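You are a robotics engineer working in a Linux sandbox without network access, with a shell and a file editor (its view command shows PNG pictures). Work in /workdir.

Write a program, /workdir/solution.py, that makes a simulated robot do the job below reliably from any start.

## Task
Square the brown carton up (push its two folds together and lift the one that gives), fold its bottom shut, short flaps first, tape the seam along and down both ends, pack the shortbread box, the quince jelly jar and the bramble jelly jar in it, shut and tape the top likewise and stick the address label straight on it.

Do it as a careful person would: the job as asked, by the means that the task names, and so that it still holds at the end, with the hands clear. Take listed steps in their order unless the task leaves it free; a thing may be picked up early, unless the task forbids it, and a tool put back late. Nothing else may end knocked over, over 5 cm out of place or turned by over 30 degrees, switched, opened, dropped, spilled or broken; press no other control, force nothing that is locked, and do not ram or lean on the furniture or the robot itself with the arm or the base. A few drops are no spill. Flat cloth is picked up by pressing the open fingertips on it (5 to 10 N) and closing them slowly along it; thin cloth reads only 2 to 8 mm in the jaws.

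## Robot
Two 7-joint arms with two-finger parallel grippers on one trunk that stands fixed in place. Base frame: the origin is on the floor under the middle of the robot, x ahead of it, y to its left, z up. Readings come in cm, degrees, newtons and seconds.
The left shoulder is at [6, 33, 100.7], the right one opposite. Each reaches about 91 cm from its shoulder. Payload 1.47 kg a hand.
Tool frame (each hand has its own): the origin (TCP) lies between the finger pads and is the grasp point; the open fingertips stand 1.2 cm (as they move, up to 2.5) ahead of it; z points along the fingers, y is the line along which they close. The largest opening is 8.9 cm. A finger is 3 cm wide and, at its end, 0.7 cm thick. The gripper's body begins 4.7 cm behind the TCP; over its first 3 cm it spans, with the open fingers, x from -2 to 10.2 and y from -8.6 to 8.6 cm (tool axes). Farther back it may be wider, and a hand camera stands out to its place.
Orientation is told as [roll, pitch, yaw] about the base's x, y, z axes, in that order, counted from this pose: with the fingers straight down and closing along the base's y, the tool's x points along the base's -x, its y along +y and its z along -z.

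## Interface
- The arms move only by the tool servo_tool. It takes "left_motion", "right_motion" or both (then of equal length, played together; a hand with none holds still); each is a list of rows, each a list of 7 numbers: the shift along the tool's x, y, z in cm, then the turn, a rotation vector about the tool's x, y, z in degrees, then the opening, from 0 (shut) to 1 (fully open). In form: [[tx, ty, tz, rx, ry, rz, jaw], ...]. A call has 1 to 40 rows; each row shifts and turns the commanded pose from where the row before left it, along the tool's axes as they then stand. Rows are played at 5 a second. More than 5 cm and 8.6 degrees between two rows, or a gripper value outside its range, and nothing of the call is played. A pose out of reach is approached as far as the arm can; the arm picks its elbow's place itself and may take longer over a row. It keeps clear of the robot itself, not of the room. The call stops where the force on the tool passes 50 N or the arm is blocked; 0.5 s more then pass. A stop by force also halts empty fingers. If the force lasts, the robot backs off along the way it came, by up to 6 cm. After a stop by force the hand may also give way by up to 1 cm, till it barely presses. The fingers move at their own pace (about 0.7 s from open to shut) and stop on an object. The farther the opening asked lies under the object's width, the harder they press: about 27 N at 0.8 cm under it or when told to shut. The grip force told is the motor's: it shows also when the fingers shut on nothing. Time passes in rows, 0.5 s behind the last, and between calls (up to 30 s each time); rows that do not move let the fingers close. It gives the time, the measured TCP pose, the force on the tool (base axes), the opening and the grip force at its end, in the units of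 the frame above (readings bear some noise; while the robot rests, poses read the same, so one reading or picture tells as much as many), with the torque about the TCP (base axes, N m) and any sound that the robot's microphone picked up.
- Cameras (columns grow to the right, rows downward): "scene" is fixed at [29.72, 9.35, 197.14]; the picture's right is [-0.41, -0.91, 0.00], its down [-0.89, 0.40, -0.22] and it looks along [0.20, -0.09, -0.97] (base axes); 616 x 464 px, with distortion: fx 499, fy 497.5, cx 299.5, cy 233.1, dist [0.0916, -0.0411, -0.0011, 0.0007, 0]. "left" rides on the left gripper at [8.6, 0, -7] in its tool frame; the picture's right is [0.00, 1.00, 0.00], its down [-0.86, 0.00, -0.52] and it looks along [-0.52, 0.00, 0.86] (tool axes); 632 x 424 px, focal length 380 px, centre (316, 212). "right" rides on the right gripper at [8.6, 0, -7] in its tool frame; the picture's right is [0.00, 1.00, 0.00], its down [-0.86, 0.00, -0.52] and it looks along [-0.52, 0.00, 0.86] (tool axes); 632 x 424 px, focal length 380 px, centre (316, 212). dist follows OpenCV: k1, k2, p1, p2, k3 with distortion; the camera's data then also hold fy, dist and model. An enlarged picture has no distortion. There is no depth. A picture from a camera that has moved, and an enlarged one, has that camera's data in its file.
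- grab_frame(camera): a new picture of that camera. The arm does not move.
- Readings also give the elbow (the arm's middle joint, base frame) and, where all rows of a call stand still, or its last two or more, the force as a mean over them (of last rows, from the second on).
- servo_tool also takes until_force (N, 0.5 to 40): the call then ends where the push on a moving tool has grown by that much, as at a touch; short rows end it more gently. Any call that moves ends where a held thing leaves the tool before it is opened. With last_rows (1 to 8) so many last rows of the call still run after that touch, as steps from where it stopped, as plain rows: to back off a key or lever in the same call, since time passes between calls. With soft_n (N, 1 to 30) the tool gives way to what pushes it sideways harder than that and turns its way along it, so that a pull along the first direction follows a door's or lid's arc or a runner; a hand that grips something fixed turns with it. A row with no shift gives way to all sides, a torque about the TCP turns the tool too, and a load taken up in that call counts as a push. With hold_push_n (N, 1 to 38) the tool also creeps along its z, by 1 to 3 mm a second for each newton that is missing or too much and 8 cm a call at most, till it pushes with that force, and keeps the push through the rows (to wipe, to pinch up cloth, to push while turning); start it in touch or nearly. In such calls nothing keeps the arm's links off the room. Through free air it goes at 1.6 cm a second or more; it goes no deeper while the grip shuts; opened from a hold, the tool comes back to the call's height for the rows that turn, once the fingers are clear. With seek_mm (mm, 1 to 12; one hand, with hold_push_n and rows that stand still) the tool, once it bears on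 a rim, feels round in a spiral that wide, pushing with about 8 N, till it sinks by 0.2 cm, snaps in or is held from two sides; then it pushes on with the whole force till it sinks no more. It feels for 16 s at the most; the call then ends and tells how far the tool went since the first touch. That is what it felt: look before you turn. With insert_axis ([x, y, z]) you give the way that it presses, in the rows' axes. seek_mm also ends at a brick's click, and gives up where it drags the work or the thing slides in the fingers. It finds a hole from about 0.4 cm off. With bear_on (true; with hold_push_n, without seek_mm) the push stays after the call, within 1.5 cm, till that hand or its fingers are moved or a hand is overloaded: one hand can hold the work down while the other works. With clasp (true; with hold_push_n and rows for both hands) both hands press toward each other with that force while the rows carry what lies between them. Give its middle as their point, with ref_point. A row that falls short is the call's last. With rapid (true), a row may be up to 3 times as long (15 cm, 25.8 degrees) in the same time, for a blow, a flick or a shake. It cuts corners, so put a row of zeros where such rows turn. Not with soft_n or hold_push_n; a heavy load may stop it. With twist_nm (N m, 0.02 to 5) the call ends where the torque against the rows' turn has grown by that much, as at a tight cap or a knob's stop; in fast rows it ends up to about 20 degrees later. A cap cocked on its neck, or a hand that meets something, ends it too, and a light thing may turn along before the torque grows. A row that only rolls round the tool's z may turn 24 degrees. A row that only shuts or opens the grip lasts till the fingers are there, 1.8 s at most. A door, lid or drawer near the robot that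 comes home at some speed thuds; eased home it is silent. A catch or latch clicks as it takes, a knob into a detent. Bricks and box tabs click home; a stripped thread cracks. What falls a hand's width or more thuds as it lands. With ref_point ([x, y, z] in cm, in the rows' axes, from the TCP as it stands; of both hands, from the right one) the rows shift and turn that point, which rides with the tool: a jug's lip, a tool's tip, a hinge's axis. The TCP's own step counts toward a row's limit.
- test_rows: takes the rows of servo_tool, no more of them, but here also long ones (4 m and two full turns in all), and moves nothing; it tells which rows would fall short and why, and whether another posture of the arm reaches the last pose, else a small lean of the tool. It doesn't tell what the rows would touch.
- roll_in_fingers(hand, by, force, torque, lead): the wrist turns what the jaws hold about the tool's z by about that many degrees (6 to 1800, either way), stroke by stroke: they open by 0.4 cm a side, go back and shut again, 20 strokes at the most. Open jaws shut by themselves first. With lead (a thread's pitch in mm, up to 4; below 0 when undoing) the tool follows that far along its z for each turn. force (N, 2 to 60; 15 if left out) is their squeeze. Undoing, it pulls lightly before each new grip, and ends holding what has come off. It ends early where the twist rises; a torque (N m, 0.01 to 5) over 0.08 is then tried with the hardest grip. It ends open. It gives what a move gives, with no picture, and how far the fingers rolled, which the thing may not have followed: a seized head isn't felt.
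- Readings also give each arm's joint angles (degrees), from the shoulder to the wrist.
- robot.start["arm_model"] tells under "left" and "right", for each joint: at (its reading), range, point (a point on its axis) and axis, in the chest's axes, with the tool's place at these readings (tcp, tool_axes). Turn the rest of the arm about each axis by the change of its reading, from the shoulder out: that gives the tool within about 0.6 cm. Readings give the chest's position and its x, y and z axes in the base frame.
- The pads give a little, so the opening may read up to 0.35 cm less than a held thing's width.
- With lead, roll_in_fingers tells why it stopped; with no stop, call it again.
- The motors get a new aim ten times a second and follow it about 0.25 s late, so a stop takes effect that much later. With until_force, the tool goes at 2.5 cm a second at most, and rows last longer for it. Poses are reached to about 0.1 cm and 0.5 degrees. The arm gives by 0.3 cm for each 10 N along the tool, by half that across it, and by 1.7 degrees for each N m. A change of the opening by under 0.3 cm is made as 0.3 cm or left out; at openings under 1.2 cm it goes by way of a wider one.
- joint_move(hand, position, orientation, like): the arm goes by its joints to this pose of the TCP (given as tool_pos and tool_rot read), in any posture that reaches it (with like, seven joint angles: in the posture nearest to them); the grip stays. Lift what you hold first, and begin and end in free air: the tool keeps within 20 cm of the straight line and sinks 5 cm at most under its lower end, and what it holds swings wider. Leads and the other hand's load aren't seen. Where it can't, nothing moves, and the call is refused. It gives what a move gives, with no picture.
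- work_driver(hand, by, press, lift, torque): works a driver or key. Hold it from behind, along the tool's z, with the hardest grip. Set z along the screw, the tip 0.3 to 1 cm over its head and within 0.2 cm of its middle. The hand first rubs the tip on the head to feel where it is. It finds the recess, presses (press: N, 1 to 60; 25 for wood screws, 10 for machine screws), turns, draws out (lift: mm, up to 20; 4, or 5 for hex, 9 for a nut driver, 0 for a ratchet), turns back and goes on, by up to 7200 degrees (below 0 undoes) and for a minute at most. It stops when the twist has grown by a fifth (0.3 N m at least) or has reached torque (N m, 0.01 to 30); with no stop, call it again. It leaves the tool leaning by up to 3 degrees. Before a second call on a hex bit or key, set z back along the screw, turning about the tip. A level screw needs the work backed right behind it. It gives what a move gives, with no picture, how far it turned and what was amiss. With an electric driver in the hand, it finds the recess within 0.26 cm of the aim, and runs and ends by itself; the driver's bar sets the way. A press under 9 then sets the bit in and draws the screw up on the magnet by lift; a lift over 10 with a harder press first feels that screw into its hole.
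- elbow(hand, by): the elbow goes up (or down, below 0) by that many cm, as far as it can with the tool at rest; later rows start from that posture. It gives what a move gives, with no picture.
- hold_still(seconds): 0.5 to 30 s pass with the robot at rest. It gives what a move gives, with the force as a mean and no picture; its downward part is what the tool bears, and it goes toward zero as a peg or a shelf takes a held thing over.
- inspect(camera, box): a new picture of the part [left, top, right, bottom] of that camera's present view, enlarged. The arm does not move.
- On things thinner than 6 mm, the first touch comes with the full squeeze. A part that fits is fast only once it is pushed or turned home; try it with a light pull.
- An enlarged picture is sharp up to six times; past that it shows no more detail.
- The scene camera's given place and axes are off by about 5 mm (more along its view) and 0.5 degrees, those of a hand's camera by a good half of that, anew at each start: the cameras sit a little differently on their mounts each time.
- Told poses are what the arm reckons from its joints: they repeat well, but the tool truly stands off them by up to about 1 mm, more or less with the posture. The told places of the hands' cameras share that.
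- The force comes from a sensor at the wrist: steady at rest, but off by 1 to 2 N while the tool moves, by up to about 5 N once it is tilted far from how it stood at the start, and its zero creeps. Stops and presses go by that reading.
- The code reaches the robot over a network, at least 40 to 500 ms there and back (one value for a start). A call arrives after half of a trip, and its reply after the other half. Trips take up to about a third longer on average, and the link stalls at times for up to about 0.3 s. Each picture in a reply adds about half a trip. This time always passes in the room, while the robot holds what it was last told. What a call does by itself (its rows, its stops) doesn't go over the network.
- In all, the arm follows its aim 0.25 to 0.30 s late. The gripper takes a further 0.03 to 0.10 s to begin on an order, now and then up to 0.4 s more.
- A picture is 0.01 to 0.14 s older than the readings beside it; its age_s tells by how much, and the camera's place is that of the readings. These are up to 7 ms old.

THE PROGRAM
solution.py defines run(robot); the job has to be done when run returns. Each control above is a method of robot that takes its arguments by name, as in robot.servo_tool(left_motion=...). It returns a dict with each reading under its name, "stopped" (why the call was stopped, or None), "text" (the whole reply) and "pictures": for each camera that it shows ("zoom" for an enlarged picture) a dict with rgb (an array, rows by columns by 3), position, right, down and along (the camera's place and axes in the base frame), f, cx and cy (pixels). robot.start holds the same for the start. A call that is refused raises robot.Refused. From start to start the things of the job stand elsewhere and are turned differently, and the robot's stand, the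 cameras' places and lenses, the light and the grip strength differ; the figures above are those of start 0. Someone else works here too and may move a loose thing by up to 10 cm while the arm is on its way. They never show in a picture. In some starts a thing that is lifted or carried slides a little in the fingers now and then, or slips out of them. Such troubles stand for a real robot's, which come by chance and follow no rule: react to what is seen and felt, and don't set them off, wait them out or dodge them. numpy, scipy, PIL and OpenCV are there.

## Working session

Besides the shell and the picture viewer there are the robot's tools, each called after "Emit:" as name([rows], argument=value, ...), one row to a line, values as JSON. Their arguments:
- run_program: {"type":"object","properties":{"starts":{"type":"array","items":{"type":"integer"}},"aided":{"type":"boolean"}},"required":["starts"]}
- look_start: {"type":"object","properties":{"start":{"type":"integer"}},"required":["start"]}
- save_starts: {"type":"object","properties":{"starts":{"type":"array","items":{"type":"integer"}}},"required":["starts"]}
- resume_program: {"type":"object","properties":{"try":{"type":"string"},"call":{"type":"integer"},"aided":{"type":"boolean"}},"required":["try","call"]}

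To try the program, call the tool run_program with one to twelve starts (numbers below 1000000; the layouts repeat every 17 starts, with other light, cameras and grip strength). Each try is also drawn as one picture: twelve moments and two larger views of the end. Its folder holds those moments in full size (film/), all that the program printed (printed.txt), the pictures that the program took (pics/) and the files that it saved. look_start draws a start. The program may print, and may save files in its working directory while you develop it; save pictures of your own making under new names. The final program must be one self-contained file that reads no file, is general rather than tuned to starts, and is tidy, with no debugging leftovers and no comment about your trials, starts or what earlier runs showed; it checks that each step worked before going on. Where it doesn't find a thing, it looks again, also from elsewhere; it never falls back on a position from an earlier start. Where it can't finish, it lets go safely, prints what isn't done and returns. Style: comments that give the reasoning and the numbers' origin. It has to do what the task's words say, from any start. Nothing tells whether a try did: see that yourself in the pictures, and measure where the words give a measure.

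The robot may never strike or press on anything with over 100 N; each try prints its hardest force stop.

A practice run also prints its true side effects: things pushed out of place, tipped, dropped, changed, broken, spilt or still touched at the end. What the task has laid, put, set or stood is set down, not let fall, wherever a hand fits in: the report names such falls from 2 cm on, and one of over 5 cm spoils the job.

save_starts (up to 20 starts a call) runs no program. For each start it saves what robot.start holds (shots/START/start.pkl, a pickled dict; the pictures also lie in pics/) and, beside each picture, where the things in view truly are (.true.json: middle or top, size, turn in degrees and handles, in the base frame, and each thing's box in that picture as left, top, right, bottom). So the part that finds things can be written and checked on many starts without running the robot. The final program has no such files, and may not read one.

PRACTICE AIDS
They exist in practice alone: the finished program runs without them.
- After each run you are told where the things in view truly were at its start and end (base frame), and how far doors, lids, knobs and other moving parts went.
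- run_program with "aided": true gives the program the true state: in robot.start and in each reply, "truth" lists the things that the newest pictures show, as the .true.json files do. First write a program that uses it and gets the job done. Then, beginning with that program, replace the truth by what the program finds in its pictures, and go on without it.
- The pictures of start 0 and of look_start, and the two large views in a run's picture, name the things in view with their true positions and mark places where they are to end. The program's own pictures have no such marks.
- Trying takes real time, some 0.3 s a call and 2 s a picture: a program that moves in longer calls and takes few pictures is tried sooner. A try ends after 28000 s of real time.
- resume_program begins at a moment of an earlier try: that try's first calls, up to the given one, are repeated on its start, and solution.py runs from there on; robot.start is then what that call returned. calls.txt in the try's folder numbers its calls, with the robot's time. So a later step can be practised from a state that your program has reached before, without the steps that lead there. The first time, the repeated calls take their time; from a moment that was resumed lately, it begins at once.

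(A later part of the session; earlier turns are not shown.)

```bash
cd /workdir; sed -n 431,860p src/p3_job.py
```

```text
        arms.grip("left", 0.9)
        arms.shift("left", UP * 20, step=2)
        self.goods[good] = self.goods[good]._replace(at=spot)

    def take(self, good, grasp, width, rest):
        """Grips the good at grasp. Should it have to go back, the hand sets it down at rest."""
        arms = self.arms
        self.go_over(grasp)
        arms.go("left", within_reach("left", shifted(grasp, -grasp.axes[:, 2] * 7)))
        arms.approach(left=[grasp], step=1)
        arms.grip("left", (width - 1.6) / STROKE)
        if abs(arms.width("left") - width) > 0.9:  # a box on its side is 0.5 narrower
            arms.grip("left", 1)
            raise Setback(f"the fingers missed the {good.name}")

        def put_back():
            way = [shifted(pose, UP * max(0, self.table + 26 - pose.at[2])) for pose in (arms.aim["left"], rest)]
            arms.go("left", *[within_reach("left", pose) for pose in (*way, shifted(rest, UP * 2))], step=3)
            self.set_down(good, rest)
        arms.carrying, self.put_back = "left", put_back

    def pick(self, good):
        """Grips the good. Returns the hand's pose there, turned so that the good hangs upright."""
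        grasp, axes = self.grasp_pose(good)
        start = Pose(grasp.at, axes)
        self.take(good, grasp, good.width, start)
        return start

    def set_down(self, good, pose, rise=9):
        """Lowers the good until it stands, lets go and lifts the hand."""
        self.arms.go("left", shifted(pose, -UP * 0.8), step=0.3, touch=3)
        self.arms.carrying = None
        self.arms.grip("left", (good.width + 1) / STROKE)
        self.arms.go("left", within_reach("left", shifted(self.arms.aim["left"], UP * rise)), step=2)

    def slot(self, good):
        along, across = carton_axes(self.carton.yaw)
        return self.carton.at + along * good.slot[0] + across * good.slot[1] + UP * 2 * BOARD

    def is_packed(self, good):
        """Whether the good's colour shows in the carton's mouth, on a patch of 3 square cm at least."""
        view, = self.look(left=camera_at(self.carton.at + vec(-4, 2, 44), self.carton.at))
        mouth = block((0, 0, 2 * SHUT_END), (LENGTH, WIDTH, 0)) @ turn(UP, self.carton.yaw).T + self.carton.at
        pixels = np.sum(silhouette(view.size, [view.project(mouth)]) & view.masks[good.shape.colour])
        return pixels * (40 / view.focal) ** 2 > 3

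    def pack(self, good):
        """Lowers the good into its slot.

        The hand is nearly as wide as the carton is long, so the slots lie near the middle. Its
        camera stays outside the nearest long flap, and its lean keeps its body inside that flap.
        """
        arms = self.arms
        self.see_carton(standing(SHUT_END))
        if good not in self.goods:
            self.search_good(good)
        self.make_graspable(good)
        if self.extra_lean(good, self.goods[good].at) > 1:
            self.park(good)
        start = self.pick(good)
        first, last = bearing(start.axes[:, 0]) + 180, self.carton.yaw + 90 + good.slot[2]
        end = Pose(self.slot(good) + UP * (start.at[2] - self.table), rpy(0, good.lean, last))
        clear = UP * (SHUT_END + OPEN_END + 2)  # over the standing flaps
        inward = (self.carton.at - self.slot(good)) * vec(0.5, 0.5, 0)
        between = Pose((start.at + end.at) / 2 + clear, rpy(0, good.lean, (first + last) / 2))
        way = shifted(start, UP * 3), shifted(start, clear), between, shifted(end, clear + inward)
        arms.go("left", *[within_reach("left", pose) for pose in way], step=3, swing=7)
        along, across = carton_axes(self.carton.yaw)
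        for outward, aside in ((0, 0), (0.6, 0.4), (0.6, -0.4)):  # should it land on another good
            target = shifted(end, along * math.copysign(outward, good.slot[0]) + across * aside)
            arms.go("left", shifted(target, UP * 11 + inward), shifted(target, UP * 8), shifted(target, UP * 1.2),
                    step=1, touch=5)
            if arms.aim["left"].at[2] < target.at[2] + 2:
                self.set_down(good, target, rise=20)
                del self.goods[good]
                return
            arms.shift("left", UP * 4, step=2)
        arms.go("left", shifted(end, clear + inward), between, step=3)
        raise Setback(f"the {good.name} does not go into its place")

    # ------------------------------------------------------------ squaring the carton

    def flat_is_placed(self):
        self.see_carton(FLAT)
        goal = vec(WORK_X, self.work_y(32.5))
        return flat_distance(self.carton.at, goal) < 1.5 and abs(self.carton.yaw - CROSSWISE) < 7

    def place_flat(self):
        """Slides the flat carton, under the fingertips of both hands, to where they reach its folds."""
        arms, yaw = self.arms, self.carton.yaw
        start = self.carton.at + heading(yaw) * WIDTH / 2
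        end = vec(WORK_X, self.work_y(32.5) - WIDTH / 2, self.table)

        def station(share, up):
            """The hands lean toward their shoulders, for reach."""
            poses = {}
            for hand, side in zip(HANDS, (-10, 10)):
                point = start + (end - start) * share + heading(yaw + (CROSSWISE - yaw) * share) * side
                outward = heading(bearing(start - SHOULDER[hand]))
                axes = frame(outward * sind(25) - UP * cosd(25), outward)
                poses[hand] = tips_at(point + UP * (2 * BOARD + up) + axes[:, 0] * HALF_FINGER, axes, 0)
            return poses
        arms.move(**together([station(0, 18), station(0, 9)]))
        arms.approach(**together([station(0, 1)]), step=1)
        depth = {hand: arms.press(hand, UP, 8, arms.force(hand)) - 1 for hand in HANDS}
        way = together([station(share, 0) for share in np.linspace(0, 1, 5)])
        arms.move(**{hand: [shifted(pose, -UP * depth[hand]) for pose in way[hand]] for hand in HANDS}, step=2)
        arms.move(**together([station(1, 16)]))

    def calibrate(self):
        """Sees the flat carton from three sides with each camera, and corrects the cameras' mounts."""
        middle = self.carton.at + heading(self.carton.yaw) * WIDTH / 2
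        views = list(self.views)
        for back, aside, height, spin in ((9, 22, 42, 75), (12, 14, 40, -25)):
            views += self.look(**{hand: camera_at(middle + vec(-back, aside * side, height), middle + vec(-1, 4 * side, 0),
                                                  heading(-spin * side)) for hand, side in zip(HANDS, (1, -1))})
        found = fit(views, FLAT, self.table, vec(*self.carton.at[:2], self.carton.yaw), list(self.mounts.values()))
        if found.match < GOOD_MATCH:  # the carton has been moved meanwhile
            for mount in self.mounts.values():
                mount[:] = 0
            raise Setback("the pictures of the flat carton do not agree")
        self.carton = found

    def square(self):
        """Pushes the two folds together and lifts the right one, which gives.

        The left fingertips brace the left fold. The creases spring back by 45 degrees, so the
        right hand leans the carton on, past square, as far as the creases go.
        """
        arms, origin = self.arms, self.carton.at
        along, across = carton_axes(self.carton.yaw)
        give = 0.103  # cm that each arm yields sideways to one newton, at this reach
        first, left_fold = self.carton.form[0], -LENGTH / 2
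        slide = 10 if first < 10 else 0  # it is let slide to the right, to keep the left hand off the goods

        def brace(s, tilt=6, z=0.0):
            axes = frame(along * sind(tilt) - UP * cosd(tilt), -along)
            corner = origin + along * s + UP * (z + 2 * HALF_FINGER * sind(tilt) - 0.05)
            return tips_at(corner + axes[:, 0] * HALF_FINGER, axes, 0.5)

        def lifter(s, z, tilt=13, gap=6):
            """The right hand with the pad of its outer finger at s and z."""
            axes = frame(-along * sind(tilt) - UP * cosd(tilt), across)
            pad = origin + along * s + UP * z
            return tips_at(pad - (along * cosd(tilt) - UP * sind(tilt)) * gap / 2, axes, gap / STROKE)

        def astride(skew, slid, push, down, tilt, gap=3.5):
            """The right hand astride the lifted fold: one fingertip on each wall."""
            r = WIDTH - gap * sind(tilt) / sind(skew) * min(1, (skew - 16) / 45)
            return lifter(slid + LENGTH / 2 + r * cosd(skew) + BOARD * sind(skew) - push,
                          2 * BOARD + r * sind(skew) - down, tilt, gap)

        def station(skew, slack=0.0, up=0.0):
            """Both hands at that skew. The push that it takes falls as the walls rise."""
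            force, slid, tilt, gap = (np.interp(skew, (25, 35, 45, 65, 85), column) for column in (
                (17, 12, 10, 8, 6), vec(0, 0.1, 0.3, 0.7, 1) * slide, (14, 18, 22, 28, 30), (6, 5.5, 5, 4, 3.5)))
            push = -slack or force * give
            lean = max(6, skew - 64)  # the brace leans away from the rising wall
            rise = 2 * HALF_FINGER * sind(lean) * cosd(skew) / sind(skew) if skew > 60 else 0
            return {"left": brace(slid + left_fold + push + rise - 0.3 * sind(skew), lean, up),
                    "right": astride(skew, slid, push, -up, tilt, gap)}

        def flat_station(angle, push, up=0.0):
            return {"left": brace(left_fold + push, z=up),
                    "right": lifter(LENGTH / 2 + WIDTH * cosd(angle) - push, 2 * BOARD + WIDTH * sind(angle) + up)}

        if first < 10:
            arms.move(**together([flat_station(0, -1, up) for up in (16, 9)]))
            arms.approach(**together([flat_station(0, -1, 1.2)]), step=1)
            arms.move(**together([flat_station(0, -1, 0.05)]), step=0.6)
            push = 26 * give  # the pad has to carry the fold by friction alone at first
            arms.move(**together([flat_station(0, push)]), step=0.6)
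            arms.move(**together([flat_station(angle, push) for angle in (8, 16)]), step=0.5)
        else:  # an earlier attempt has left it half open
            arms.move(**together([station(first, 2, up) for up in (18, 9)]))
            arms.approach(**together([station(first, 2, 1.2)]), step=1)
            arms.move(**together([station(first, 1.5, 0.05)]), step=0.6)
        # The jaws lag behind the arms, so each stretch is a call of its own.
        for stretch in ((25, 35, 45, 55, 65), (75, 85, 92)):
            if stretch[-1] > first:
                arms.move(**together([station(skew) for skew in stretch if skew > first]), step=1.2)
        # From here the right hand alone holds the carton, by pressing it onto the table.
        arms.go("right", astride(92, slide, 0.6, 1.3, 30), step=0.6)
        arms.go("left", brace(slide - 11.8, 28), brace(slide - 14, 28, 3), brace(slide - 17, 10, 20), step=2)
        arms.go("left", Pose(vec(45, origin[1] + 24, self.table + 28), rpy(0, 0, 180)))
        for last in (107, 122, 137):
            arms.go("right", *[astride(a, slide, 0.5, np.interp(a, (92, 115, 148), (1.3, 0.7, 0.4)), min(30, 90 - a / 2))
                               for a in (last - 10, last - 5, last)], step=1)
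        arms.go("right", *[astride(a, slide, 0, 0, min(30, 90 - a / 2)) for a in (128, 117, 105, 92)],
                astride(88, slide, -2, -4, 30), astride(88, slide, -4, -12, 20), step=1.5)
        self.carton = self.carton._replace(at=origin + along * slide)

    # ------------------------------------------------------------ turning and moving the carton

    def tumble(self, goal, ahead, below):
        """Clasps the short walls and turns the carton's near side up.

        ahead and below are how far it reaches from the walls' middle, away from the robot and down.
        """
        arms, yaw = self.arms, self.carton.yaw
        along, across = carton_axes(yaw)
        offset, toe, pitch, squeeze = 1.5, 45, 65, 0.9  # the offset keeps the hands clear of the table
        start = self.carton.at + UP * (below + offset) - across * offset
        if below == SIDE:  # on its side it may still lean
            start += along * (below + offset) * cosd(self.carton.form[0])
        end = vec(*goal, self.table + ahead + offset - 0.1)
        arms.move(**together([clasp(start + UP * 16 - across * 3, yaw, 4, 30, toe), clasp(start + UP * 8, yaw, 3, pitch, toe)]))
        arms.approach(**together([clasp(start, yaw, 2, pitch, toe)]), step=1)
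        self.squeeze(clasp(start, yaw, -squeeze, pitch, toe))
        stations = []
        for s in np.linspace(0, 1, 7):  # the lowest corner stays 1.2 cm above the table
            height = self.table + (below + offset) * cosd(90 * s) + (ahead + offset) * sind(90 * s) + 1.2
            stations.append(clasp(vec(*(start + (end - start) * s)[:2], height), yaw + (CROSSWISE - yaw) * s,
                                  -squeeze, pitch - 90 * s, toe))
        self.carton = self.carton._replace(at=vec(*goal, self.table))
        arms.move(**together(stations + [clasp(end, CROSSWISE, -squeeze, pitch - 90, toe)]), step=1.5)
        arms.move(**together([clasp(end, CROSSWISE, 1, pitch - 90, toe)]), step=0.7)
        arms.move(**together([clasp(end, CROSSWISE, 3, pitch - 90, toe), clasp(end + UP * 16, CROSSWISE, 5, 0, toe)]))

    def squeeze(self, poses):
        """Closes the clasp, and checks that both hands feel the carton between them."""
        arms = self.arms
        before = {hand: arms.force(hand) for hand in HANDS}
        arms.move(**together([poses]), step=0.8)
        apart = unit(poses["left"].at - poses["right"].at)
        felt = [(arms.force(hand) - before[hand]) @ apart * side for hand, side in zip(HANDS, (1, -1))]
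        if not 2 < np.mean(felt) < 22:
            arms.move(**{hand: [shifted(poses[hand], apart * side * 4)] for hand, side in zip(HANDS, (1, -1))}, step=1)
            raise Setback("the hands did not get hold of the carton")

    def turn_over(self, before, after, ahead, below):
        def goal():
            return WORK_X + 1, self.work_y(31)  # it settles a little toward the robot
        self.achieve(lambda: self.see_carton(before, after) == 1, lambda: self.tumble(goal(), ahead, below))

    def bring(self, stances, y, yaw):
        """Has the carton, which is in one of these upright stances, stand at that place and yaw."""
        goal = vec(WORK_X, y, self.table)

        def there():
            self.see_carton(*stances)
            return flat_distance(self.carton.at, goal) < 2.5 and abs(self.carton.yaw - yaw) < 5
        self.achieve(there, lambda: self.carry(goal, yaw, stances[0].level + 0.8))

    def carry(self, goal, yaw, height):
        arms, start, first = self.arms, self.carton.at + UP * height, self.carton.yaw
        end, squeeze = goal + UP * height, 0.7

        def station(middle, yaw, gap):  # these leans suit both arms at any yaw that is needed
            return clasp(middle, yaw, gap, (15, 50), (40, 35))
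        arms.move(**together([station(start + UP * 18, first, 4), station(start + UP * 10, first, 3)]))
        arms.approach(**together([station(start + UP * 3, first, 2.5), station(start, first, 1.5)]), step=1)
        self.squeeze(station(start, first, -squeeze))
        self.carton = self.carton._replace(at=goal)
        arms.move(**together([station(start + (end - start) * s + UP, first + (yaw - first) * s, -squeeze)
                              for s in np.linspace(0, 1, 6)] + [station(end - UP * 0.1, yaw, -squeeze)]), step=1.5)
        arms.move(**together([station(end, yaw, 1)]), step=0.7)
        arms.move(**together([station(end, yaw, 2.5), station(end + UP * 18, yaw, 4)]))

    # ------------------------------------------------------------ folding the flaps

    def at_mouth(self, foot):
        """Gives points by their place outward from the middle, across and up from the short flaps' creases."""
        along, across = carton_axes(self.carton.yaw)
        middle = self.carton.at + UP * (foot + SHORT_WALL / 2)
        outward = {"left": -along, "right": along}
        return outward, across, lambda hand, out, x, z: middle + outward[hand] * out + across * x + UP * z

    def fold_short_flaps(self, foot):
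        """Pushes both short flaps in, past level, which takes most of the spring out of their creases."""
        outward, across, point = self.at_mouth(foot)

        def poke(angle, r, up=0.0):
            """Both hands' shut fingertips on the flaps at that angle, r from the creases."""
            off = BOARD + 0.65 * abs(cosd(angle + 20))  # the board, and half the fingertips
            s, z = LENGTH / 2 - r * sind(angle) + off * cosd(angle), r * cosd(angle) + off * sind(angle) + up
            return {hand: tips_at(point(hand, s, 0, z), frame(-UP * cosd(20) - out * sind(20), across), 0)
                    for hand, out in outward.items()}
        self.arms.move(**together([poke(-30, 6, 12), poke(-30, 6, 6)]))
        self.arms.approach(**together([poke(-25, 6)]), step=1)
        # The fingertips slide toward the creases, so that their friction holds the carton down.
        self.arms.move(**together([poke(angle, r) for angle, r in ((-5, 5.5), (15, 4.9), (30, 4.5), (45, 4.2), (60, 4.0),
                                                                   (80, 3.9), (100, 3.9), (110, 3.9))]), step=0.8)
        self.arms.move(**together([poke(110, 3.9, 6), poke(-20, 6, 6), poke(-30, 6, 12)]), step=1.5)

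    def fold_long_flaps(self, foot):
        """Folds the far and then the near long flap over the short ones.

        A long flap jams on a short one that has sprung up. So each hand comes in from its end
        with the jaws spread, holds its short flap down with one finger, and closes the other
        finger over the long flap. The two hands' sideways pushes cancel.
        """
        arms = self.arms
        outward, across, point = self.at_mouth(foot)

        def span(hand, near, far, down):
            """The hand with the lower inner corners of its fingertips at near and far."""
            under = np.cross(unit(far - near), outward[hand])
            under *= -np.sign(under[2])
            axes = frame(under * cosd(66) - outward[hand] * sind(66), under)  # flatter, the camera meets the wall
            jaw = min(1, np.linalg.norm(far - near) / STROKE)
            return tips_at((near + far) / 2 - axes[:, 0] * HALF_FINGER - UP * down, axes, jaw)

        def on_flap(angle, r):
            """Across and up, for a point outside the far flap, r from its crease."""
            return (WIDTH / 2 - r * sind(angle) + BOARD * cosd(angle), 0.4 + r * cosd(angle) + BOARD * sind(angle))

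        def spread(hand, out, z, down=0.0, roll=8):
            near = point(hand, out, -1.1, z)
            return span(hand, near, near + (across * cosd(roll) + UP * sind(roll)) * STROKE, down)

        def far_flap(hand, angle, r, z=-0.4, down=1.5):
            return span(hand, point(hand, 8.5, -1.1, z), point(hand, 8.5, *on_flap(angle, r)), down)

        def near_flap(hand, angle, r, down=2.0, out=8, room=0):
            x, z = on_flap(angle, r)
            return span(hand, point(hand, out, -x - room, z), point(hand, out, 1.3 - room, 0.85), down)

        def both(pose, *stations):
            return {hand: [pose(hand, *station) for station in stations] for hand in HANDS}

        arms.move(**both(spread, (17, 12), (16, 6)))
        arms.approach(**both(spread, (15, 2.6), (8.5, 2.6)), step=1)
        arms.move(**both(spread, (8.5, -0.4, 1.5, 12)), step=0.8)
        # The jaws lag behind the arms, so each stretch is a call of its own.
        for stretch in ([(-15, 2.3), (0, 2.5), (15, 3.0), (30, 3.4)], [(45, 3.6), (60, 3.5)],
                        [(75, 3.4), (88, 3.4)], [(90, 3.4, 1.6, 1)]):
            arms.move(**both(far_flap, *stretch), step=0.5, swing=3)
        for hand in HANDS:  # one hand at a time changes its hold; the other keeps the far flap down
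            here = arms.aim[hand]
            arms.go(hand, shifted(here, UP * 2.5), shifted(here, UP * 2.5 + outward[hand] * 6))
            arms.go(hand, *[near_flap(hand, -25, 2.4, -1, 14, 1.5)] * 3)
            arms.go(hand, near_flap(hand, -25, 2.4, -1, 8, 1.5), step=2)
            arms.go(hand, near_flap(hand, -25, 2.4, -0.5), near_flap(hand, -22, 2.4), step=0.5)
        for stretch in ([(0, 3.2), (15, 3.9), (30, 4.3)], [(45, 4.3), (60, 4.0)], [(75, 3.6), (90, 3.3)]):
            arms.move(**both(near_flap, *stretch), step=0.5, swing=3)
        arms.move(**{hand: [shifted(arms.aim[hand], UP * z + outward[hand] * s) for z, s in ((3, 0), (5, 1), (7, 7), (16, 9))]
                     for hand in HANDS}, step=1.5)

    def flaps_in(self, foot):
        """Whether the near, right, far and left flap are folded in, by the outline that agrees best."""
        self.see_carton(*flap_stances(foot))
        seen = self.carton

        def match(flap, angle):
            form = seen.form.copy()
            form[flap] = angle
            return agreement(self.views, standing(foot), placed(standing(foot), self.table, *seen.at[:2], seen.yaw, *form))
        return [max((-10, 0, 10, 35, 50, 70, 90), key=lambda angle: match(flap, angle)) > 30 for flap in (1, 2, 3, 4)]

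    def fold_shut(self, foot):
        def in_place(fold):
            self.bring(flap_stances(foot), self.work_y(31), CROSSWISE)
            fold(foot)
        self.achieve(lambda: all(self.flaps_in(foot)[1::2]), lambda: in_place(self.fold_short_flaps))
        self.achieve(lambda: all(self.flaps_in(foot)), lambda: in_place(self.fold_long_flaps))

    # ------------------------------------------------------------ the tape gun

    def find_gun(self):
        """Brings the right hand over the gun and finds it from there, until it stays where it was seen."""
        for _ in range(4):
            before = self.gun
            way, joints = gun_way(before, before)
            self.arms.travel("right", shifted(way[0], UP * 20 + way[0].axes[:, 0] * 4, 1), joints)
            found = find([self.picture("right")], GUN, self.table, before.at, before.yaw, 14, 40)
            if found.match > GOOD_MATCH:
                self.gun = found
            else:
                self.search_gun()
            if self.gun_astray():
                self.fetch_gun()
                raise Setback("the tape gun is out of its lane")
            if self.gun is found and flat_distance(found.at, before.at) < 2 and abs(wrap(found.yaw - before.yaw)) < 10:
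                return
        raise Setback("the tape gun does not stay in its place")

    def search_gun(self):
        """Finds the gun however it has fallen, first from afar and then from near, and has it lie flat.

        Its steel plate hides a part of it from most sides, so even a true fit matches poorly.
        """
        def best(views, guess, radius):
            return max((find(views, stance, self.table, guess, radius=radius) for stance in GUN_STANCES),
                       key=lambda found: found.match)
        for views in self.overviews("tape gun", "right"):
            gun = best(views, vec(WORK_X + 8, views[0].eye[1]), 40)
            if gun.match > 0.15:
                views = [self.look(right=camera_at(gun.at + vec(-9, y, 38), gun.at + UP * 5))[0] for y in (-9, 7)]
                gun = best(views, gun.at, 12)
                if gun.match > 0.3:
                    break
        if abs(gun.form[0]) > 45:
            self.lay_gun_flat(gun)
        else:
            self.gun = gun._replace(at=gun.at - turn(UP, gun.yaw)[:, :2] @ HUB[:2])

    def lane_place(self, yaw):
        """Where a gun at that yaw is brought. It is turned the shorter way, so its handle may end at the back."""
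        home = self.gun_home or self.gun
        offset = vec(-2.5, 0, 0) if cosd(yaw - home.yaw) > 0 else vec(13.5, 3.5, 0)  # both are within reach
        return home._replace(at=home.at + offset, yaw=yaw + wrap(home.yaw - yaw, 180))

    def lay_gun_flat(self, gun):
        """Takes a gun that stands on its edge by its roll, and sets it down in its lane, tilted onto its plate.

        It topples from a tilt of 25 degrees on; its pitch then becomes a turn.
        """
        arms, (roll, pitch, height) = self.arms, gun.form
        side, held, tilt = np.sign(roll), UP * (height + 2.5), 38
        place = self.lane_place(gun.yaw + side * pitch)
        yaw = place.yaw - side * pitch
        plate = heading(yaw + side * 90)
        # It topples about this edge, and follows the withdrawing fingers a little.
        edge = place.at + turn(UP, place.yaw)[:, :2] @ HUB[:2] - plate * (height + 2.5)
        grasp, _ = leant("right", Pose(gun.at + held, frame(-UP, -heading(gun.yaw)), 1))  # the camera over the handle
        tipped = turn(np.cross(UP, plate), tilt)
        end = Pose(edge + tipped @ (held - plate * 2.5), tipped @ turn(UP, yaw - gun.yaw) @ grasp.axes)

        def lay():
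            way = [pose._replace(at=vec(*pose.at[:2], grasp.at[2] + 9)) for pose in (arms.aim["right"], end)]
            arms.go("right", *[within_reach("right", pose) for pose in (*way, shifted(end, UP * 3))], step=2, swing=6)
            arms.go("right", shifted(end, -UP * 2), step=0.4, touch=4)
            arms.carrying, self.gun = None, place
            arms.grip("right", 0.8)
            arms.shift("right", -end.axes[:, 2] * 7, step=1)
            arms.go("right", within_reach("right", shifted(arms.aim["right"], UP * 16)))
        arms.travel("right", shifted(grasp, UP * 22))
        arms.go("right", within_reach("right", shifted(grasp, -grasp.axes[:, 2] * 10)))
        arms.go("right", grasp, step=0.7, touch=4)  # as deep as the plate lets the fingers go
```

```bash
cd /workdir; sed -n 861,1290p src/p3_job.py
```

```text
        arms.grip("right", 0)
        if abs(arms.width("right") - 5.7) > 0.9:
            arms.grip("right", 1)
            raise Setback("the fingers missed the tape roll")
        arms.carrying, self.put_back = "right", lay
        lay()

    def gun_astray(self):
        """Whether it has fallen beyond upright reach, or too near the carton or the label for the hand."""
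        gun, home = self.gun, self.gun_home
        if not home:
            return False
        ends = gun.at, gun.at + heading(gun.yaw) * GUN_LENGTH
        off_lane = any(abs(y - home.at[1] - 2.5) > (10 if x > 76 else 5.5) for x, y, _ in ends)  # both end at x 74
        return off_lane or beyond_reach("right", gun_way(gun, home)[0][0]) > 1

    def fetch_gun(self):
        """Slides the gun into its lane under two fingertips on its hub, where its weight is."""
        arms, gun = self.arms, self.gun
        start = gun.at + turn(UP, gun.yaw) @ HUB
        view, = self.look(right=camera_at(start + vec(-8, -4, 30), start))
        gun = find([view], GUN, self.table, gun.at, gun.yaw, 8, 30)
        self.gun = self.lane_place(gun.yaw)
        start, end = (place.at + turn(UP, place.yaw) @ HUB for place in (gun, self.gun))
        spin = self.gun.yaw - gun.yaw
        # Friction turns it only while it slides, by about 3 degrees a cm, so it is jogged to and fro.
        spots = [start] + [end + vec(-3, -4, 0), end] * (1 + int(abs(spin) / 25))

        def station(k, up):
            """The hand leans away from the carton."""
            axes = rpy(0, -10, 180 + bearing(start - self.carton.at) + spin * k / (len(spots) - 1))
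            return leant("right", tips_at(spots[k] + UP * up - axes[:, 0] * HALF_FINGER, axes, 0.55))[0]
        arms.travel("right", station(0, 20))
        arms.approach(right=[station(0, 8), station(0, 1)], step=1)
        depth = arms.press("right", UP, 14, arms.force("right")) - 1
        arms.go("right", *[station(k, -depth) for k in range(len(spots))], step=1, swing=4)
        arms.go("right", within_reach("right", shifted(arms.aim["right"], UP * 20)))

    def pick_gun(self):
        """Takes the gun and turns it round. It stays low over the table until the carton is held."""
        arms = self.arms
        self.find_gun()
        self.gun_home = self.gun_home or self.gun
        way = gun_way(self.gun, self.gun_home)[0]
        arms.go("right", within_reach("right", shifted(way[0], UP * 7)))
        arms.approach(right=way[:1], step=1)
        arms.grip("right", 0)
        if abs(arms.width("right") - 2.0) > 0.6:
            arms.grip("right", 0.6)
            raise Setback("the fingers missed the gun's handle")
        arms.carrying, self.put_back = "right", self.return_gun
        self.handle = self.see_handle()
        arms.go("right", *way[1:-2], step=3)
        self.held_gun()

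    def held_gun(self):
        """How the gun sits in the fingers: the tool's axes in the gun's, and the roller's place.

        It is nose heavy and may swivel; the hand can make up for a few degrees of that.
        """
        slope, depth, tail = self.see_handle()
        swivel, sunk = slope - self.handle[0], depth - self.handle[1]
        if not -7.5 < swivel < 3 or abs(sunk) > 0.9:
            raise Setback("the tape gun sits askew in the fingers")
        return turn(Y, swivel if abs(swivel) > 1.5 else 0), ROLLER - X * (TAIL - tail)  # less is within the error

    def see_handle(self):
        """The held handle's slope and depth in the tool's frame, and the place of its tail along x.

        Its width in each row of the picture tells how far away it is there.
        """
        view = self.picture("right")
        _, patches = cv2.connectedComponents(view.masks["red"].astype(np.uint8))
        widths = (view.masks["red"] & (patches == patches[int(view.centre[1]), int(view.centre[0])])).sum(1)
        rays = CAMERA_AXES[2] + CAMERA_AXES[1] * (np.arange(len(widths))[:, None] - view.centre[1]) / view.focal
        top = min(np.argmax(widths > 30), 200)
        rows = np.arange(top + 70, 300)  # between its rounded tail and the fingers
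        x, _, z = (CAMERA_AT + rays[rows] * HANDLE_WIDTH * view.focal / np.maximum(1, widths[rows, None])).T
        slope, depth = np.polyfit(x, z, 1)
        if np.std(z - slope * x) > 0.1:
            raise Setback("the gun's handle is not in the fingers as it should be")
        tail = CAMERA_AT + rays[top] * (1.2 - CAMERA_AT[2]) / rays[top, 2]  # its lower edge is 1.2 ahead of the TCP
        return math.degrees(math.atan(slope)), depth, tail[0] if top else TAIL

    def return_gun(self):
        """Lays the gun down where it was first taken up, from wherever the hand is."""
        arms, here = self.arms, self.arms.aim["right"]
        way = gun_way(self.gun_home, self.gun_home)[0]
        if flat_distance(here.at, way[-1].at) > 15 and here.axes[2, 2] > -0.5:  # it is at the carton
            high = max(here.at[2], self.table + 42)
            arms.go("right", *[pose._replace(at=vec(*pose.at[:2], high)) for pose in (here, way[-1])], swing=6)
        else:
            way = way[:1 + np.argmax([np.trace(pose.axes.T @ here.axes) + 1e-3 * k for k, pose in enumerate(way)])]
        arms.go("right", *way[:0:-1], step=3)
        arms.go("right", shifted(way[0], -UP * 0.5), step=0.3, touch=5)
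        arms.carrying = None
        arms.grip("right", 0.6)
        arms.shift("right", UP * 22)
        arms.ready("right")
        self.gun = self.gun_home

    def run_tape(self, foot):
        """Rolls the tape up the right end, along the seam and down the left end, and cuts it.

        The tape takes where the roller presses with over 4 N. The left hand holds the carton all
        the while: ahead of the roller at first, then behind it.
        """
        arms = self.arms
        top = self.carton.at + UP * (foot + SHUT_END)
        ahead = -heading(self.carton.yaw)
        wall = END + ROLLER_RADIUS
        place = vec(0, 0, 0)  # the roller's aim: along the seam, above the top, and the gun's lean

        def gun_at(s, z, lean):
            barrel, side = ahead * sind(lean) - UP * cosd(lean), np.cross(UP, ahead)
            axes = frame(-side, -barrel)
            # At the first end the wrist hangs low; skewing the gun lifts it over the label's stand.
            low = self.table + 21 - (top + UP * z - axes @ roller)[2]
            if lean > 0 and low > 0:
                axes = turn(ahead, math.degrees(math.asin(low / WRIST))) @ axes
            return Pose(top + ahead * s + UP * z - axes @ roller, axes @ swivel)

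        def roll(*stations, step=0.7, swing=3):
            arms.go("right", *[gun_at(*station) for station in stations], step=step, swing=swing)
            place[:] = stations[-1]

        def bear(normal, force, stiffness):
            gone = arms.press("right", ahead * normal[0] + UP * normal[1], force, zero, stiffness)
            place[:2] -= vec(*normal) * gone

        def get_past(normal, *wider):
            """The roller may catch on the flaps' ends at an edge, and then has to go round it wider."""
            for _ in range(3):
                if (arms.force("right") - zero) @ normal > 3.5:
                    roll(place + wider)

        def hold(pose, force):
            arms.go("left", within_reach("left", shifted(pose, UP * 12)), shifted(pose, UP * 5))
            arms.go("left", shifted(pose, UP * 1.5), step=1)
            arms.go("left", shifted(pose, -UP * 0.3), step=0.7)
            arms.press("left", UP, force, left_zero)
            arms.shift("left", (arms.force("left") - left_zero) * vec(0.08, 0.08, 0))  # eases the sideways push
            arms.press("left", UP, force, left_zero)

        # The spread fingertips come down on both long flaps at once.
        axes = frame(-UP * cosd(40) - ahead * sind(40), ahead)
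        first_hold = tips_at(top + ahead * 9 - axes[:, 0] * HALF_FINGER, axes, 0.5)
        arms.travel("left", shifted(first_hold, UP * 16))
        left_zero = arms.force("left")
        hold(first_hold, 15)
        arms.go("right", *gun_way(self.gun_home, self.gun_home)[0][-2:], step=3)
        swivel, roller = self.held_gun()

        # A steep lean keeps the wall's push from prying the jaws open; the roll must clear the table.
        lean = 60 if foot > SHUT_END else 52
        roll((-wall - 6, 0, 35), step=3, swing=6)
        roll((-wall - 2.5, -TAPE_DOWN, lean), step=2)
        roll((-wall - 0.8, -TAPE_DOWN, lean))
        zero = arms.force("right")
        arms.heard.clear()
        bear((-1, 0), 6.5, 12)
        roll((place[0], -2.4, lean))
        bear((-1, 0), 6.5, 12)
        here = arms.measured("right")
        error = (here.at + here.axes @ swivel.T @ roller - top) @ ahead + wall
        roll((place[0], -0.8, lean))
        if "rip" not in arms.heard:
            raise Setback("the tape did not take")
        # The push tips the carton, whose near end rises by up to 0.7 cm.
        roll((error - 11.6, 0.1, lean), (error - 11.3, 1, lean - 5), (error - 10.5, 1.6, lean - 10), step=0.4)
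        get_past(-ahead, 0, 0.6, 0)
        roll((error - 10, place[1] - 0.3, 0))
        for s in (-10, -4, 2):
            if s > -10:
                roll((s, place[1], -9), step=1)  # at this lean the push passes through the grip
            bear((0, 1), 9, 20)

        # The tape now holds the flaps. The left hand makes way, and comes back over the gun.
        here = arms.aim["left"]
        aside = Pose(vec(52, top[1] + 50, self.table + 38), rpy(0, 20, 180))
        arms.go("left", shifted(here, UP * 4), shifted(here, UP * 8 + ahead * 4), aside)
        bear((0, 1), 9, 20)
        roll((9, place[1], -9), step=1)
        roll((9, place[1] + 0.25, -40), (9, place[1] + 0.1, -70))
        # Wide, where the walls bear the push, and steep, to leave the gun room for the cut.
        axes = frame(-UP * cosd(10) - ahead * sind(10), -ahead)
        second_hold = tips_at(top - ahead * 2 + axes[:, 0] * HALF_FINGER, axes, 1)
        above_hold = within_reach("left", shifted(second_hold, UP * 14))
        crossing = Pose(vec(58, top[1] + 20, self.table + 46), turn(np.cross(UP, ahead), 8) @ axes, 1)
        arms.go("left", crossing, above_hold)
        arms.raise_elbow("left")
        left_zero = arms.force("left")
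        hold(second_hold, 18)
        bear((0, 1), 5.5, 8)
        roll((error + 10.2, place[1], -70))
        roll((error + 11.3, 1.1, -72), (error + 12.4, 0.5, -80), (error + 12.6, -1.6, -80), step=0.5)
        get_past(UP, 0.7, 0, 0)
        bear((1, 0), 6, 12)
        for z in (-2.6, 0.6 - TAPE_DOWN):  # the level gun sags by the rest
            roll((place[0], z, -80))
            bear((1, 0), 6, 12)
        # Raising the handle brings the blade against the carton.
        end, before = place[0], len(arms.heard)
        for lean in (-55, -45, -40, -35):
            roll((end + 0.3, z, lean))
            if "snap" in arms.heard[before:]:
                break
        # The handle sinks to let the left hand by; farther out, the right wrist meets the left shoulder.
        roll((end + 1.5, z, -45), (end + 1.5, z, -62), step=1.5, swing=6)
        arms.go("left", above_hold, crossing, aside)
        roll((end + 2, z, -45), (end + 2, 5, -30), (end - 4, 10, -10), step=3, swing=6)

    def tape_holds(self, foot):
        """Whether tape covers the whole seam, on both flaps, and runs 3 cm down both ends."""
        along, across = carton_axes(self.carton.yaw)
        top = self.carton.at + UP * (foot + SHUT_END)
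        ends = {"left": -along, "right": along}
        views = self.look(**{hand: camera_at(top + out * 25 - across * 12 + UP * 25, top + out * 4 - across * 2)
                             for hand, out in ends.items()})

        def taped(view, places, offsets):
            """Tape is more orange than card by 0.7 to 1.1; glare may halve that."""
            orange = view.red - view.blue
            strip, card = (view.sample(orange, view.project(np.array([[p + across * x for x in xs] for p in places])))
                           for xs in (offsets, (-5.3, 5.3)))
            return strip - card.min(1, keepdims=True) > 0.35

        seam = [top + along * s for s in np.linspace(-9.5, 9.5, 20)]
        covered = np.any([taped(view, seam, (-0.8, 0.8)) for view in views], 0).mean()
        down = [taped(view, [top + out * END - UP * z for z in (1, 2, 3)], (-1, 0, 1)).any(1).all()
                for view, out in zip(views, ends.values())]
        return covered > 0.9 and all(down)

    def gun_is_home(self):
        if not self.gun_home:
            return True
        self.find_gun()
        self.arms.ready("right")
        return flat_distance(self.gun.at, self.gun_home.at) < 3 and abs(wrap(self.gun.yaw - self.gun_home.yaw)) < 12

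    def tape(self, foot):
        """The seam is set square to the right arm, which then reaches both its ends alike."""
        y = self.work_y(27.5)
        stances = standing(foot, 86, 50, 50), standing(foot, 90, 90, 90, 3)

        def get_ready():
            self.fold_shut(foot)  # in case a flap has come up since
            self.bring(stances, y, bearing(vec(WORK_X, y) - SHOULDER["right"][:2]) - 90)
            self.pick_gun()

        def action():
            self.attempt(get_ready, tries=8)
            self.run_tape(foot)
            self.return_gun()

        def done():
            self.achieve(self.gun_is_home, lambda: (self.pick_gun(), self.return_gun()))
            self.bring(stances, self.work_y(31), CROSSWISE)
            return self.tape_holds(foot)
        self.achieve(done, action, tries=5)

    # ------------------------------------------------------------ the label

    def take_label(self):
        """Pinches the label's free end, on the near side of its stand, and lifts it off."""
        arms, at = self.arms, self.label.at
        views = self.look(right=camera_at(vec(min(at[0] - 8, 58), at[1], self.table + 34), at + UP * 4))
        self.label = self.search(LABEL, "label", "right", views)
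        outward = bearing(self.label.at - SHOULDER["right"])
        yaw = outward + wrap(self.label.yaw - outward, 180)
        middle = self.label.at + UP * (self.label.form[0] + 0.2)

        def at_stand(back, up, jaw=0.25):
            return pinch(middle - heading(yaw) * back + UP * up, yaw, 20, jaw)

        def put_back():
            arms.go("right", at_stand(0, 18), at_stand(0, 6), swing=6)
            arms.go("right", at_stand(0, 0.3), step=0.7, touch=5)
            self.let_go_label(at_stand(3, 0.4), at_stand(8, 6))
        arms.travel("right", at_stand(6, 15), (outward - 10, 30, 0, 110, 0, -20, 90))
        arms.go("right", at_stand(6, 3), at_stand(6, 3))
        arms.approach(right=[at_stand(2.5, 0.4), at_stand(0, 0)], step=1)
        arms.grip("right", 0)
        arms.carrying, self.put_back = "right", put_back
        arms.go("right", at_stand(0, 6), at_stand(0, 18), step=1.5)

    def let_go_label(self, *way_out):
        """The jaws open only a little, or the lower finger would lift the label off again."""
        self.arms.carrying = None
        self.arms.grip("right", 0.15)
        self.arms.go("right", *[pose._replace(jaw=0.15) for pose in way_out], step=0.7)

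    def label_place(self):
        """The middle of the near top flap, and the yaw along it toward the left."""
        return self.carton.at + UP * 2 * SHUT_END - carton_axes(self.carton.yaw)[1] * WIDTH / 4, self.carton.yaw + 180

    def label_view(self):
        """The left hand's pose for a look from over the label's place, out of the right hand's way."""
        middle, yaw = self.label_place()
        return camera_at(middle + heading(yaw) * 6 + UP * 31, middle + X * 2, -heading(yaw))

    def lay_label(self):
        """Lays the label on the near top flap, after a look at how it hangs in the fingers."""
        arms = self.arms
        middle, yaw = self.label_place()
        arms.go("right", pinch(vec(56, (middle[1] + self.label.at[1]) / 2, self.table + 26), 50, 25))
        arms.travel("left", self.label_view())
        for _ in range(3):
            hover, hover_yaw = middle + UP * 8, yaw
            arms.go("right", pinch(hover + UP * 3, yaw, 25), pinch(hover, yaw, 25), swing=6)
            view = self.picture("left")
            carton = find([view], SEALED, self.table, self.carton.at, self.carton.yaw, 14, 40)
            if carton.match < GOOD_MATCH:
                raise Setback("the carton is no longer where it was")
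            self.carton = carton
            middle, yaw = self.label_place()
            if flat_distance(middle, hover) < 2:
                break
        held = find([view], label_at(hover[2] - self.table - PINCHED * sind(35), 35, 0.5), self.table, hover, hover_yaw, 6, 30)
        if held.match < 0.2:  # the upper finger hides a fifth of it, which halves the match
            raise Setback("the label is not in the fingers")
        skew = wrap(held.yaw - hover_yaw)
        middle = middle - heading(yaw + 90) * ((held.at - hover) @ heading(hover_yaw + 90) - PINCHED * sind(skew))

        def on_top(ahead, up, tilt):
            return pinch(middle + heading(yaw) * ahead + UP * up, yaw - skew, tilt)
        way_out = on_top(-3, 2.6, 35), on_top(-8, 5, 35), on_top(-12, 11, 35)
        self.put_back = lambda: self.let_go_label(*way_out)
        # The hanging end touches first and sticks; the hand then sinks on an arc round it.
        arms.go("right", on_top(1.3, 7, 25), on_top(1.3, 5.4, 25), step=1)
        arms.go("right", on_top(1.2, 4.4, 25), on_top(0.7, 3.1, 25), on_top(0.2, 1.6, 35), step=0.5)
        self.dab(middle, yaw, [(4, 0)])
        self.let_go_label(*way_out)
        arms.go("right", on_top(-18, 16, 35))
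        self.dab(middle, yaw, [(s, side) for s in (4.2, 2.1, 0, -2.1, -4.2) for side in (-1.2, 1.2)])
        arms.shift("left", UP * 14)

    def dab(self, middle, yaw, spots):
        """Presses the left fingertips on these spots of the label; a wipe would drag the carton along."""
        arms, along, across = self.arms, heading(yaw), heading(yaw - 90)
        for s, side in spots:
            down = tips_at(middle + along * s + across * side, frame(-UP * cosd(25) - along * sind(25), across), 0)
            if arms.aim["left"].at[2] > down.at[2] + 10:
                arms.go("left", shifted(down, along * 4 + UP * 14), shifted(down, UP * 6))
            arms.go("left", shifted(arms.aim["left"], UP * 2), shifted(down, UP * 1.5), step=1.5)
            zero = arms.force("left")
            arms.go("left", down, step=0.7)
            arms.press("left", UP, 8, zero)

    def label_sticks(self):
        """Whether the label is on the carton. Once there it cannot be taken off, so it has to be straight."""
        self.see_carton(SEALED)
        view, = self.look(left=self.label_view())
        middle, yaw = self.label_place()
        found = find([view] + self.views, label_at(2 * SHUT_END), self.table, middle, yaw, 12)
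        if found.match > GOOD_MATCH and abs(wrap(found.yaw - yaw, 180)) > 6:
            raise Failed("the label sticks askew")
        return found.match > GOOD_MATCH

    def stick_label(self):
        def action():
            self.bring([SEALED], self.work_y(31), CROSSWISE)
            self.take_label()
            self.lay_label()
        self.achieve(self.label_sticks, action)

    # ------------------------------------------------------------ all of it

    def prepare(self):
        self.attempt(self.survey)
        self.attempt(self.feel_table)
        self.make_room()

    def square_up(self):
        def lay_out():
            self.achieve(self.flat_is_placed, self.place_flat, tries=4)

        def first_look():
            lay_out()
            self.calibrate()

        def action():
            if self.carton.form[0] < 10:
                lay_out()
            self.square()

        def squared():
            self.see_carton(FLAT, lying(45, 20), SQUARED)
            return self.carton.form[0] > 72  # the clasp and the short flaps do the rest
        self.attempt(first_look)
        self.achieve(squared, action, tries=4)

    def fold_bottom(self):
        self.turn_over(SQUARED, standing(OPEN_END), OPEN_END, SIDE)
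        self.fold_shut(OPEN_END)

    def stand_upright(self):
        on_side = lying(90, 1, far_shut=True)
        self.turn_over(standing(OPEN_END, 90, 90, 90, 3), on_side, SIDE, OPEN_END)
        self.turn_over(on_side, standing(SHUT_END), SHUT_END, SIDE)

    def pack_all(self):
        self.stand_upright()
        for good in GOODS:
            self.achieve(lambda: self.is_packed(good), lambda: self.pack(good), tries=4)
            self.goods.pop(good, None)

    def steps(self):
        return [("finding the things", self.prepare),
                ("squaring the carton", self.square_up),
                ("folding the bottom", self.fold_bottom),
                ("taping the bottom", lambda: self.tape(OPEN_END)),
                ("packing", self.pack_all),
                ("folding the top", lambda: self.fold_shut(SHUT_END)),
                ("taping the top", lambda: self.tape(SHUT_END)),
                ("sticking the label on", self.stick_label)]


def run(robot):
    job = Job(robot)
    steps = job.steps()
    for number, (_, step) in enumerate(steps):
        try:
            step()
        except (Failed, Setback) as trouble:
            job.withdraw()
            print(f"Stopped, since {trouble}. Not done: {', '.join(name for name, _ in steps[number:])}.")
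            return
    job.withdraw()
    print("The carton is packed, taped and labelled.")
```

```bash
cd /workdir; ls runs/105_start127 runs/105_start127/film; cat dev/mont.py; awk 'length>120 {print FILENAME": "FNR": "length}' src/p*.py
```

```text
runs/105_start127:
calls.txt
film
film.png
log.txt
pics
printed.txt
solution.py
state1.txt
state2.txt
state3.txt
state4.txt
state5.txt
state6.txt
state7.txt
v004_left.json
v004_left.png
v007_right.json
v007_right.png
v018_left.json
v018_left.png
v028_left.json
v028_left.png
v033_left.json
v033_left.png
v043_left.json
v043_left.png
v046_left.json
v046_left.png
v050_right.json
v050_right.png
v066_left.json
v066_left.png
v070_right.json
v070_right.png
v073_left.json
v073_left.png
v076_right.json
v076_right.png
v079_left.json
v079_left.png
v082_right.json
v082_right.png
v103_left.json
v103_left.png
v107_right.json
v107_right.png
v118_left.json
v118_left.png
v122_right.json
v122_right.png
v131_left.json
v131_left.png
v135_right.json
v135_right.png
v161_left.json
v161_left.png
v165_right.json
v165_right.png
v168_left.json
v168_left.png
v171_right.json
v171_right.png
v182_left.json
v182_left.png
v186_right.json
v186_right.png
v189_right.json
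v189_right.png
v193_right.json
v193_right.png
v195_right.json
v195_right.png
v205_right.json
v205_right.png
v261_right.json
v261_right.png
v264_left.json
v264_left.png
v267_right.json
v267_right.png
v278_left.json
v278_left.png
v282_right.json
v282_right.png
v285_left.json
v285_left.png
v288_right.json
v288_right.png
v299_left.json
v299_left.png
v303_right.json
v303_right.png
v314_left.json
v314_left.png
v318_right.json
v318_right.png
v321_left.json
v321_left.png
v326_left.json
v326_left.png
v338_left.json
v338_left.png
v341_left.json
v341_left.png
v344_left.json
v344_left.png
v347_right.json
v347_right.png
v352_left.json
v352_left.png
v364_left.json
v364_left.png
v367_left.json
v367_left.png
v370_left.json
v370_left.png
v373_right.json
v373_right.png
v378_left.json
v378_left.png
v390_left.json
v390_left.png
v393_left.json
v393_left.png
v396_right.json
v396_right.png
v405_left.json
v405_left.png
v409_right.json
v409_right.png
v435_left.json
v435_left.png
v439_right.json
v439_right.png
v442_right.json
v442_right.png
v445_left.json
v445_left.png
v448_right.json
v448_right.png
v459_left.json
v459_left.png
v463_right.json
v463_right.png
v466_right.json
v466_right.png
v470_right.json
v470_right.png
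v472_right.json
v472_right.png
v483_right.json
v483_right.png
v536_right.json
v536_right.png
v539_left.json
v539_left.png
v542_right.json
v542_right.png
v553_left.json
v553_left.png
v557_right.json
v557_right.png
v560_left.json
v560_left.png
v563_right.json
v563_right.png
v566_left.json
v566_left.png
v569_right.json
v569_right.png
v580_left.json
v580_left.png
v636_left.json
v636_left.png
v640_right.json
v640_right.png
v643_left.json
v643_left.png

runs/105_start127/film:
00_0s.png
01_40s.png
02_92s.png
03_133s.png
04_200s.png
05_302s.png
06_478s.png
07_662s.png
08_823s.png
09_964s.png
10_1191s.png
11_1357s.png
import sys
from PIL import Image, ImageDraw
def mont(files, out, cols=2, scale=1.0):
    ims=[Image.open(f).convert('RGB') for f in files]
    ims=[i.resize((int(i.width*scale),int(i.height*scale)),Image.LANCZOS) for i in ims]
    w=max(i.width for i in ims); h=max(i.height for i in ims)
    W=Image.new('RGB',(w*cols,h*((len(ims)+cols-1)//cols)))
    for k,(i,f) in enumerate(zip(ims,files)):
        ImageDraw.Draw(i).text((3,3),f.split('/')[-1],fill=(255,255,0))
        W.paste(i,((k%cols)*w,(k//cols)*h))
    W.save(out)
if __name__=='__main__':
    mont(sys.argv[3:], '/workdir/tmp/m.png', int(sys.argv[1]), float(sys.argv[2]))
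src/p1_see.py: 173: 122
src/p2_move.py: 104: 127
src/p3_job.py: 322: 125
src/p3_job.py: 393: 121
src/p3_job.py: 416: 123
src/p3_job.py: 420: 128
src/p3_job.py: 545: 123
src/p3_job.py: 617: 121
src/p3_job.py: 637: 128
src/p3_job.py: 712: 121
src/p3_job.py: 767: 126
src/p3_job.py: 778: 123
src/p3_job.py: 1179: 127
```

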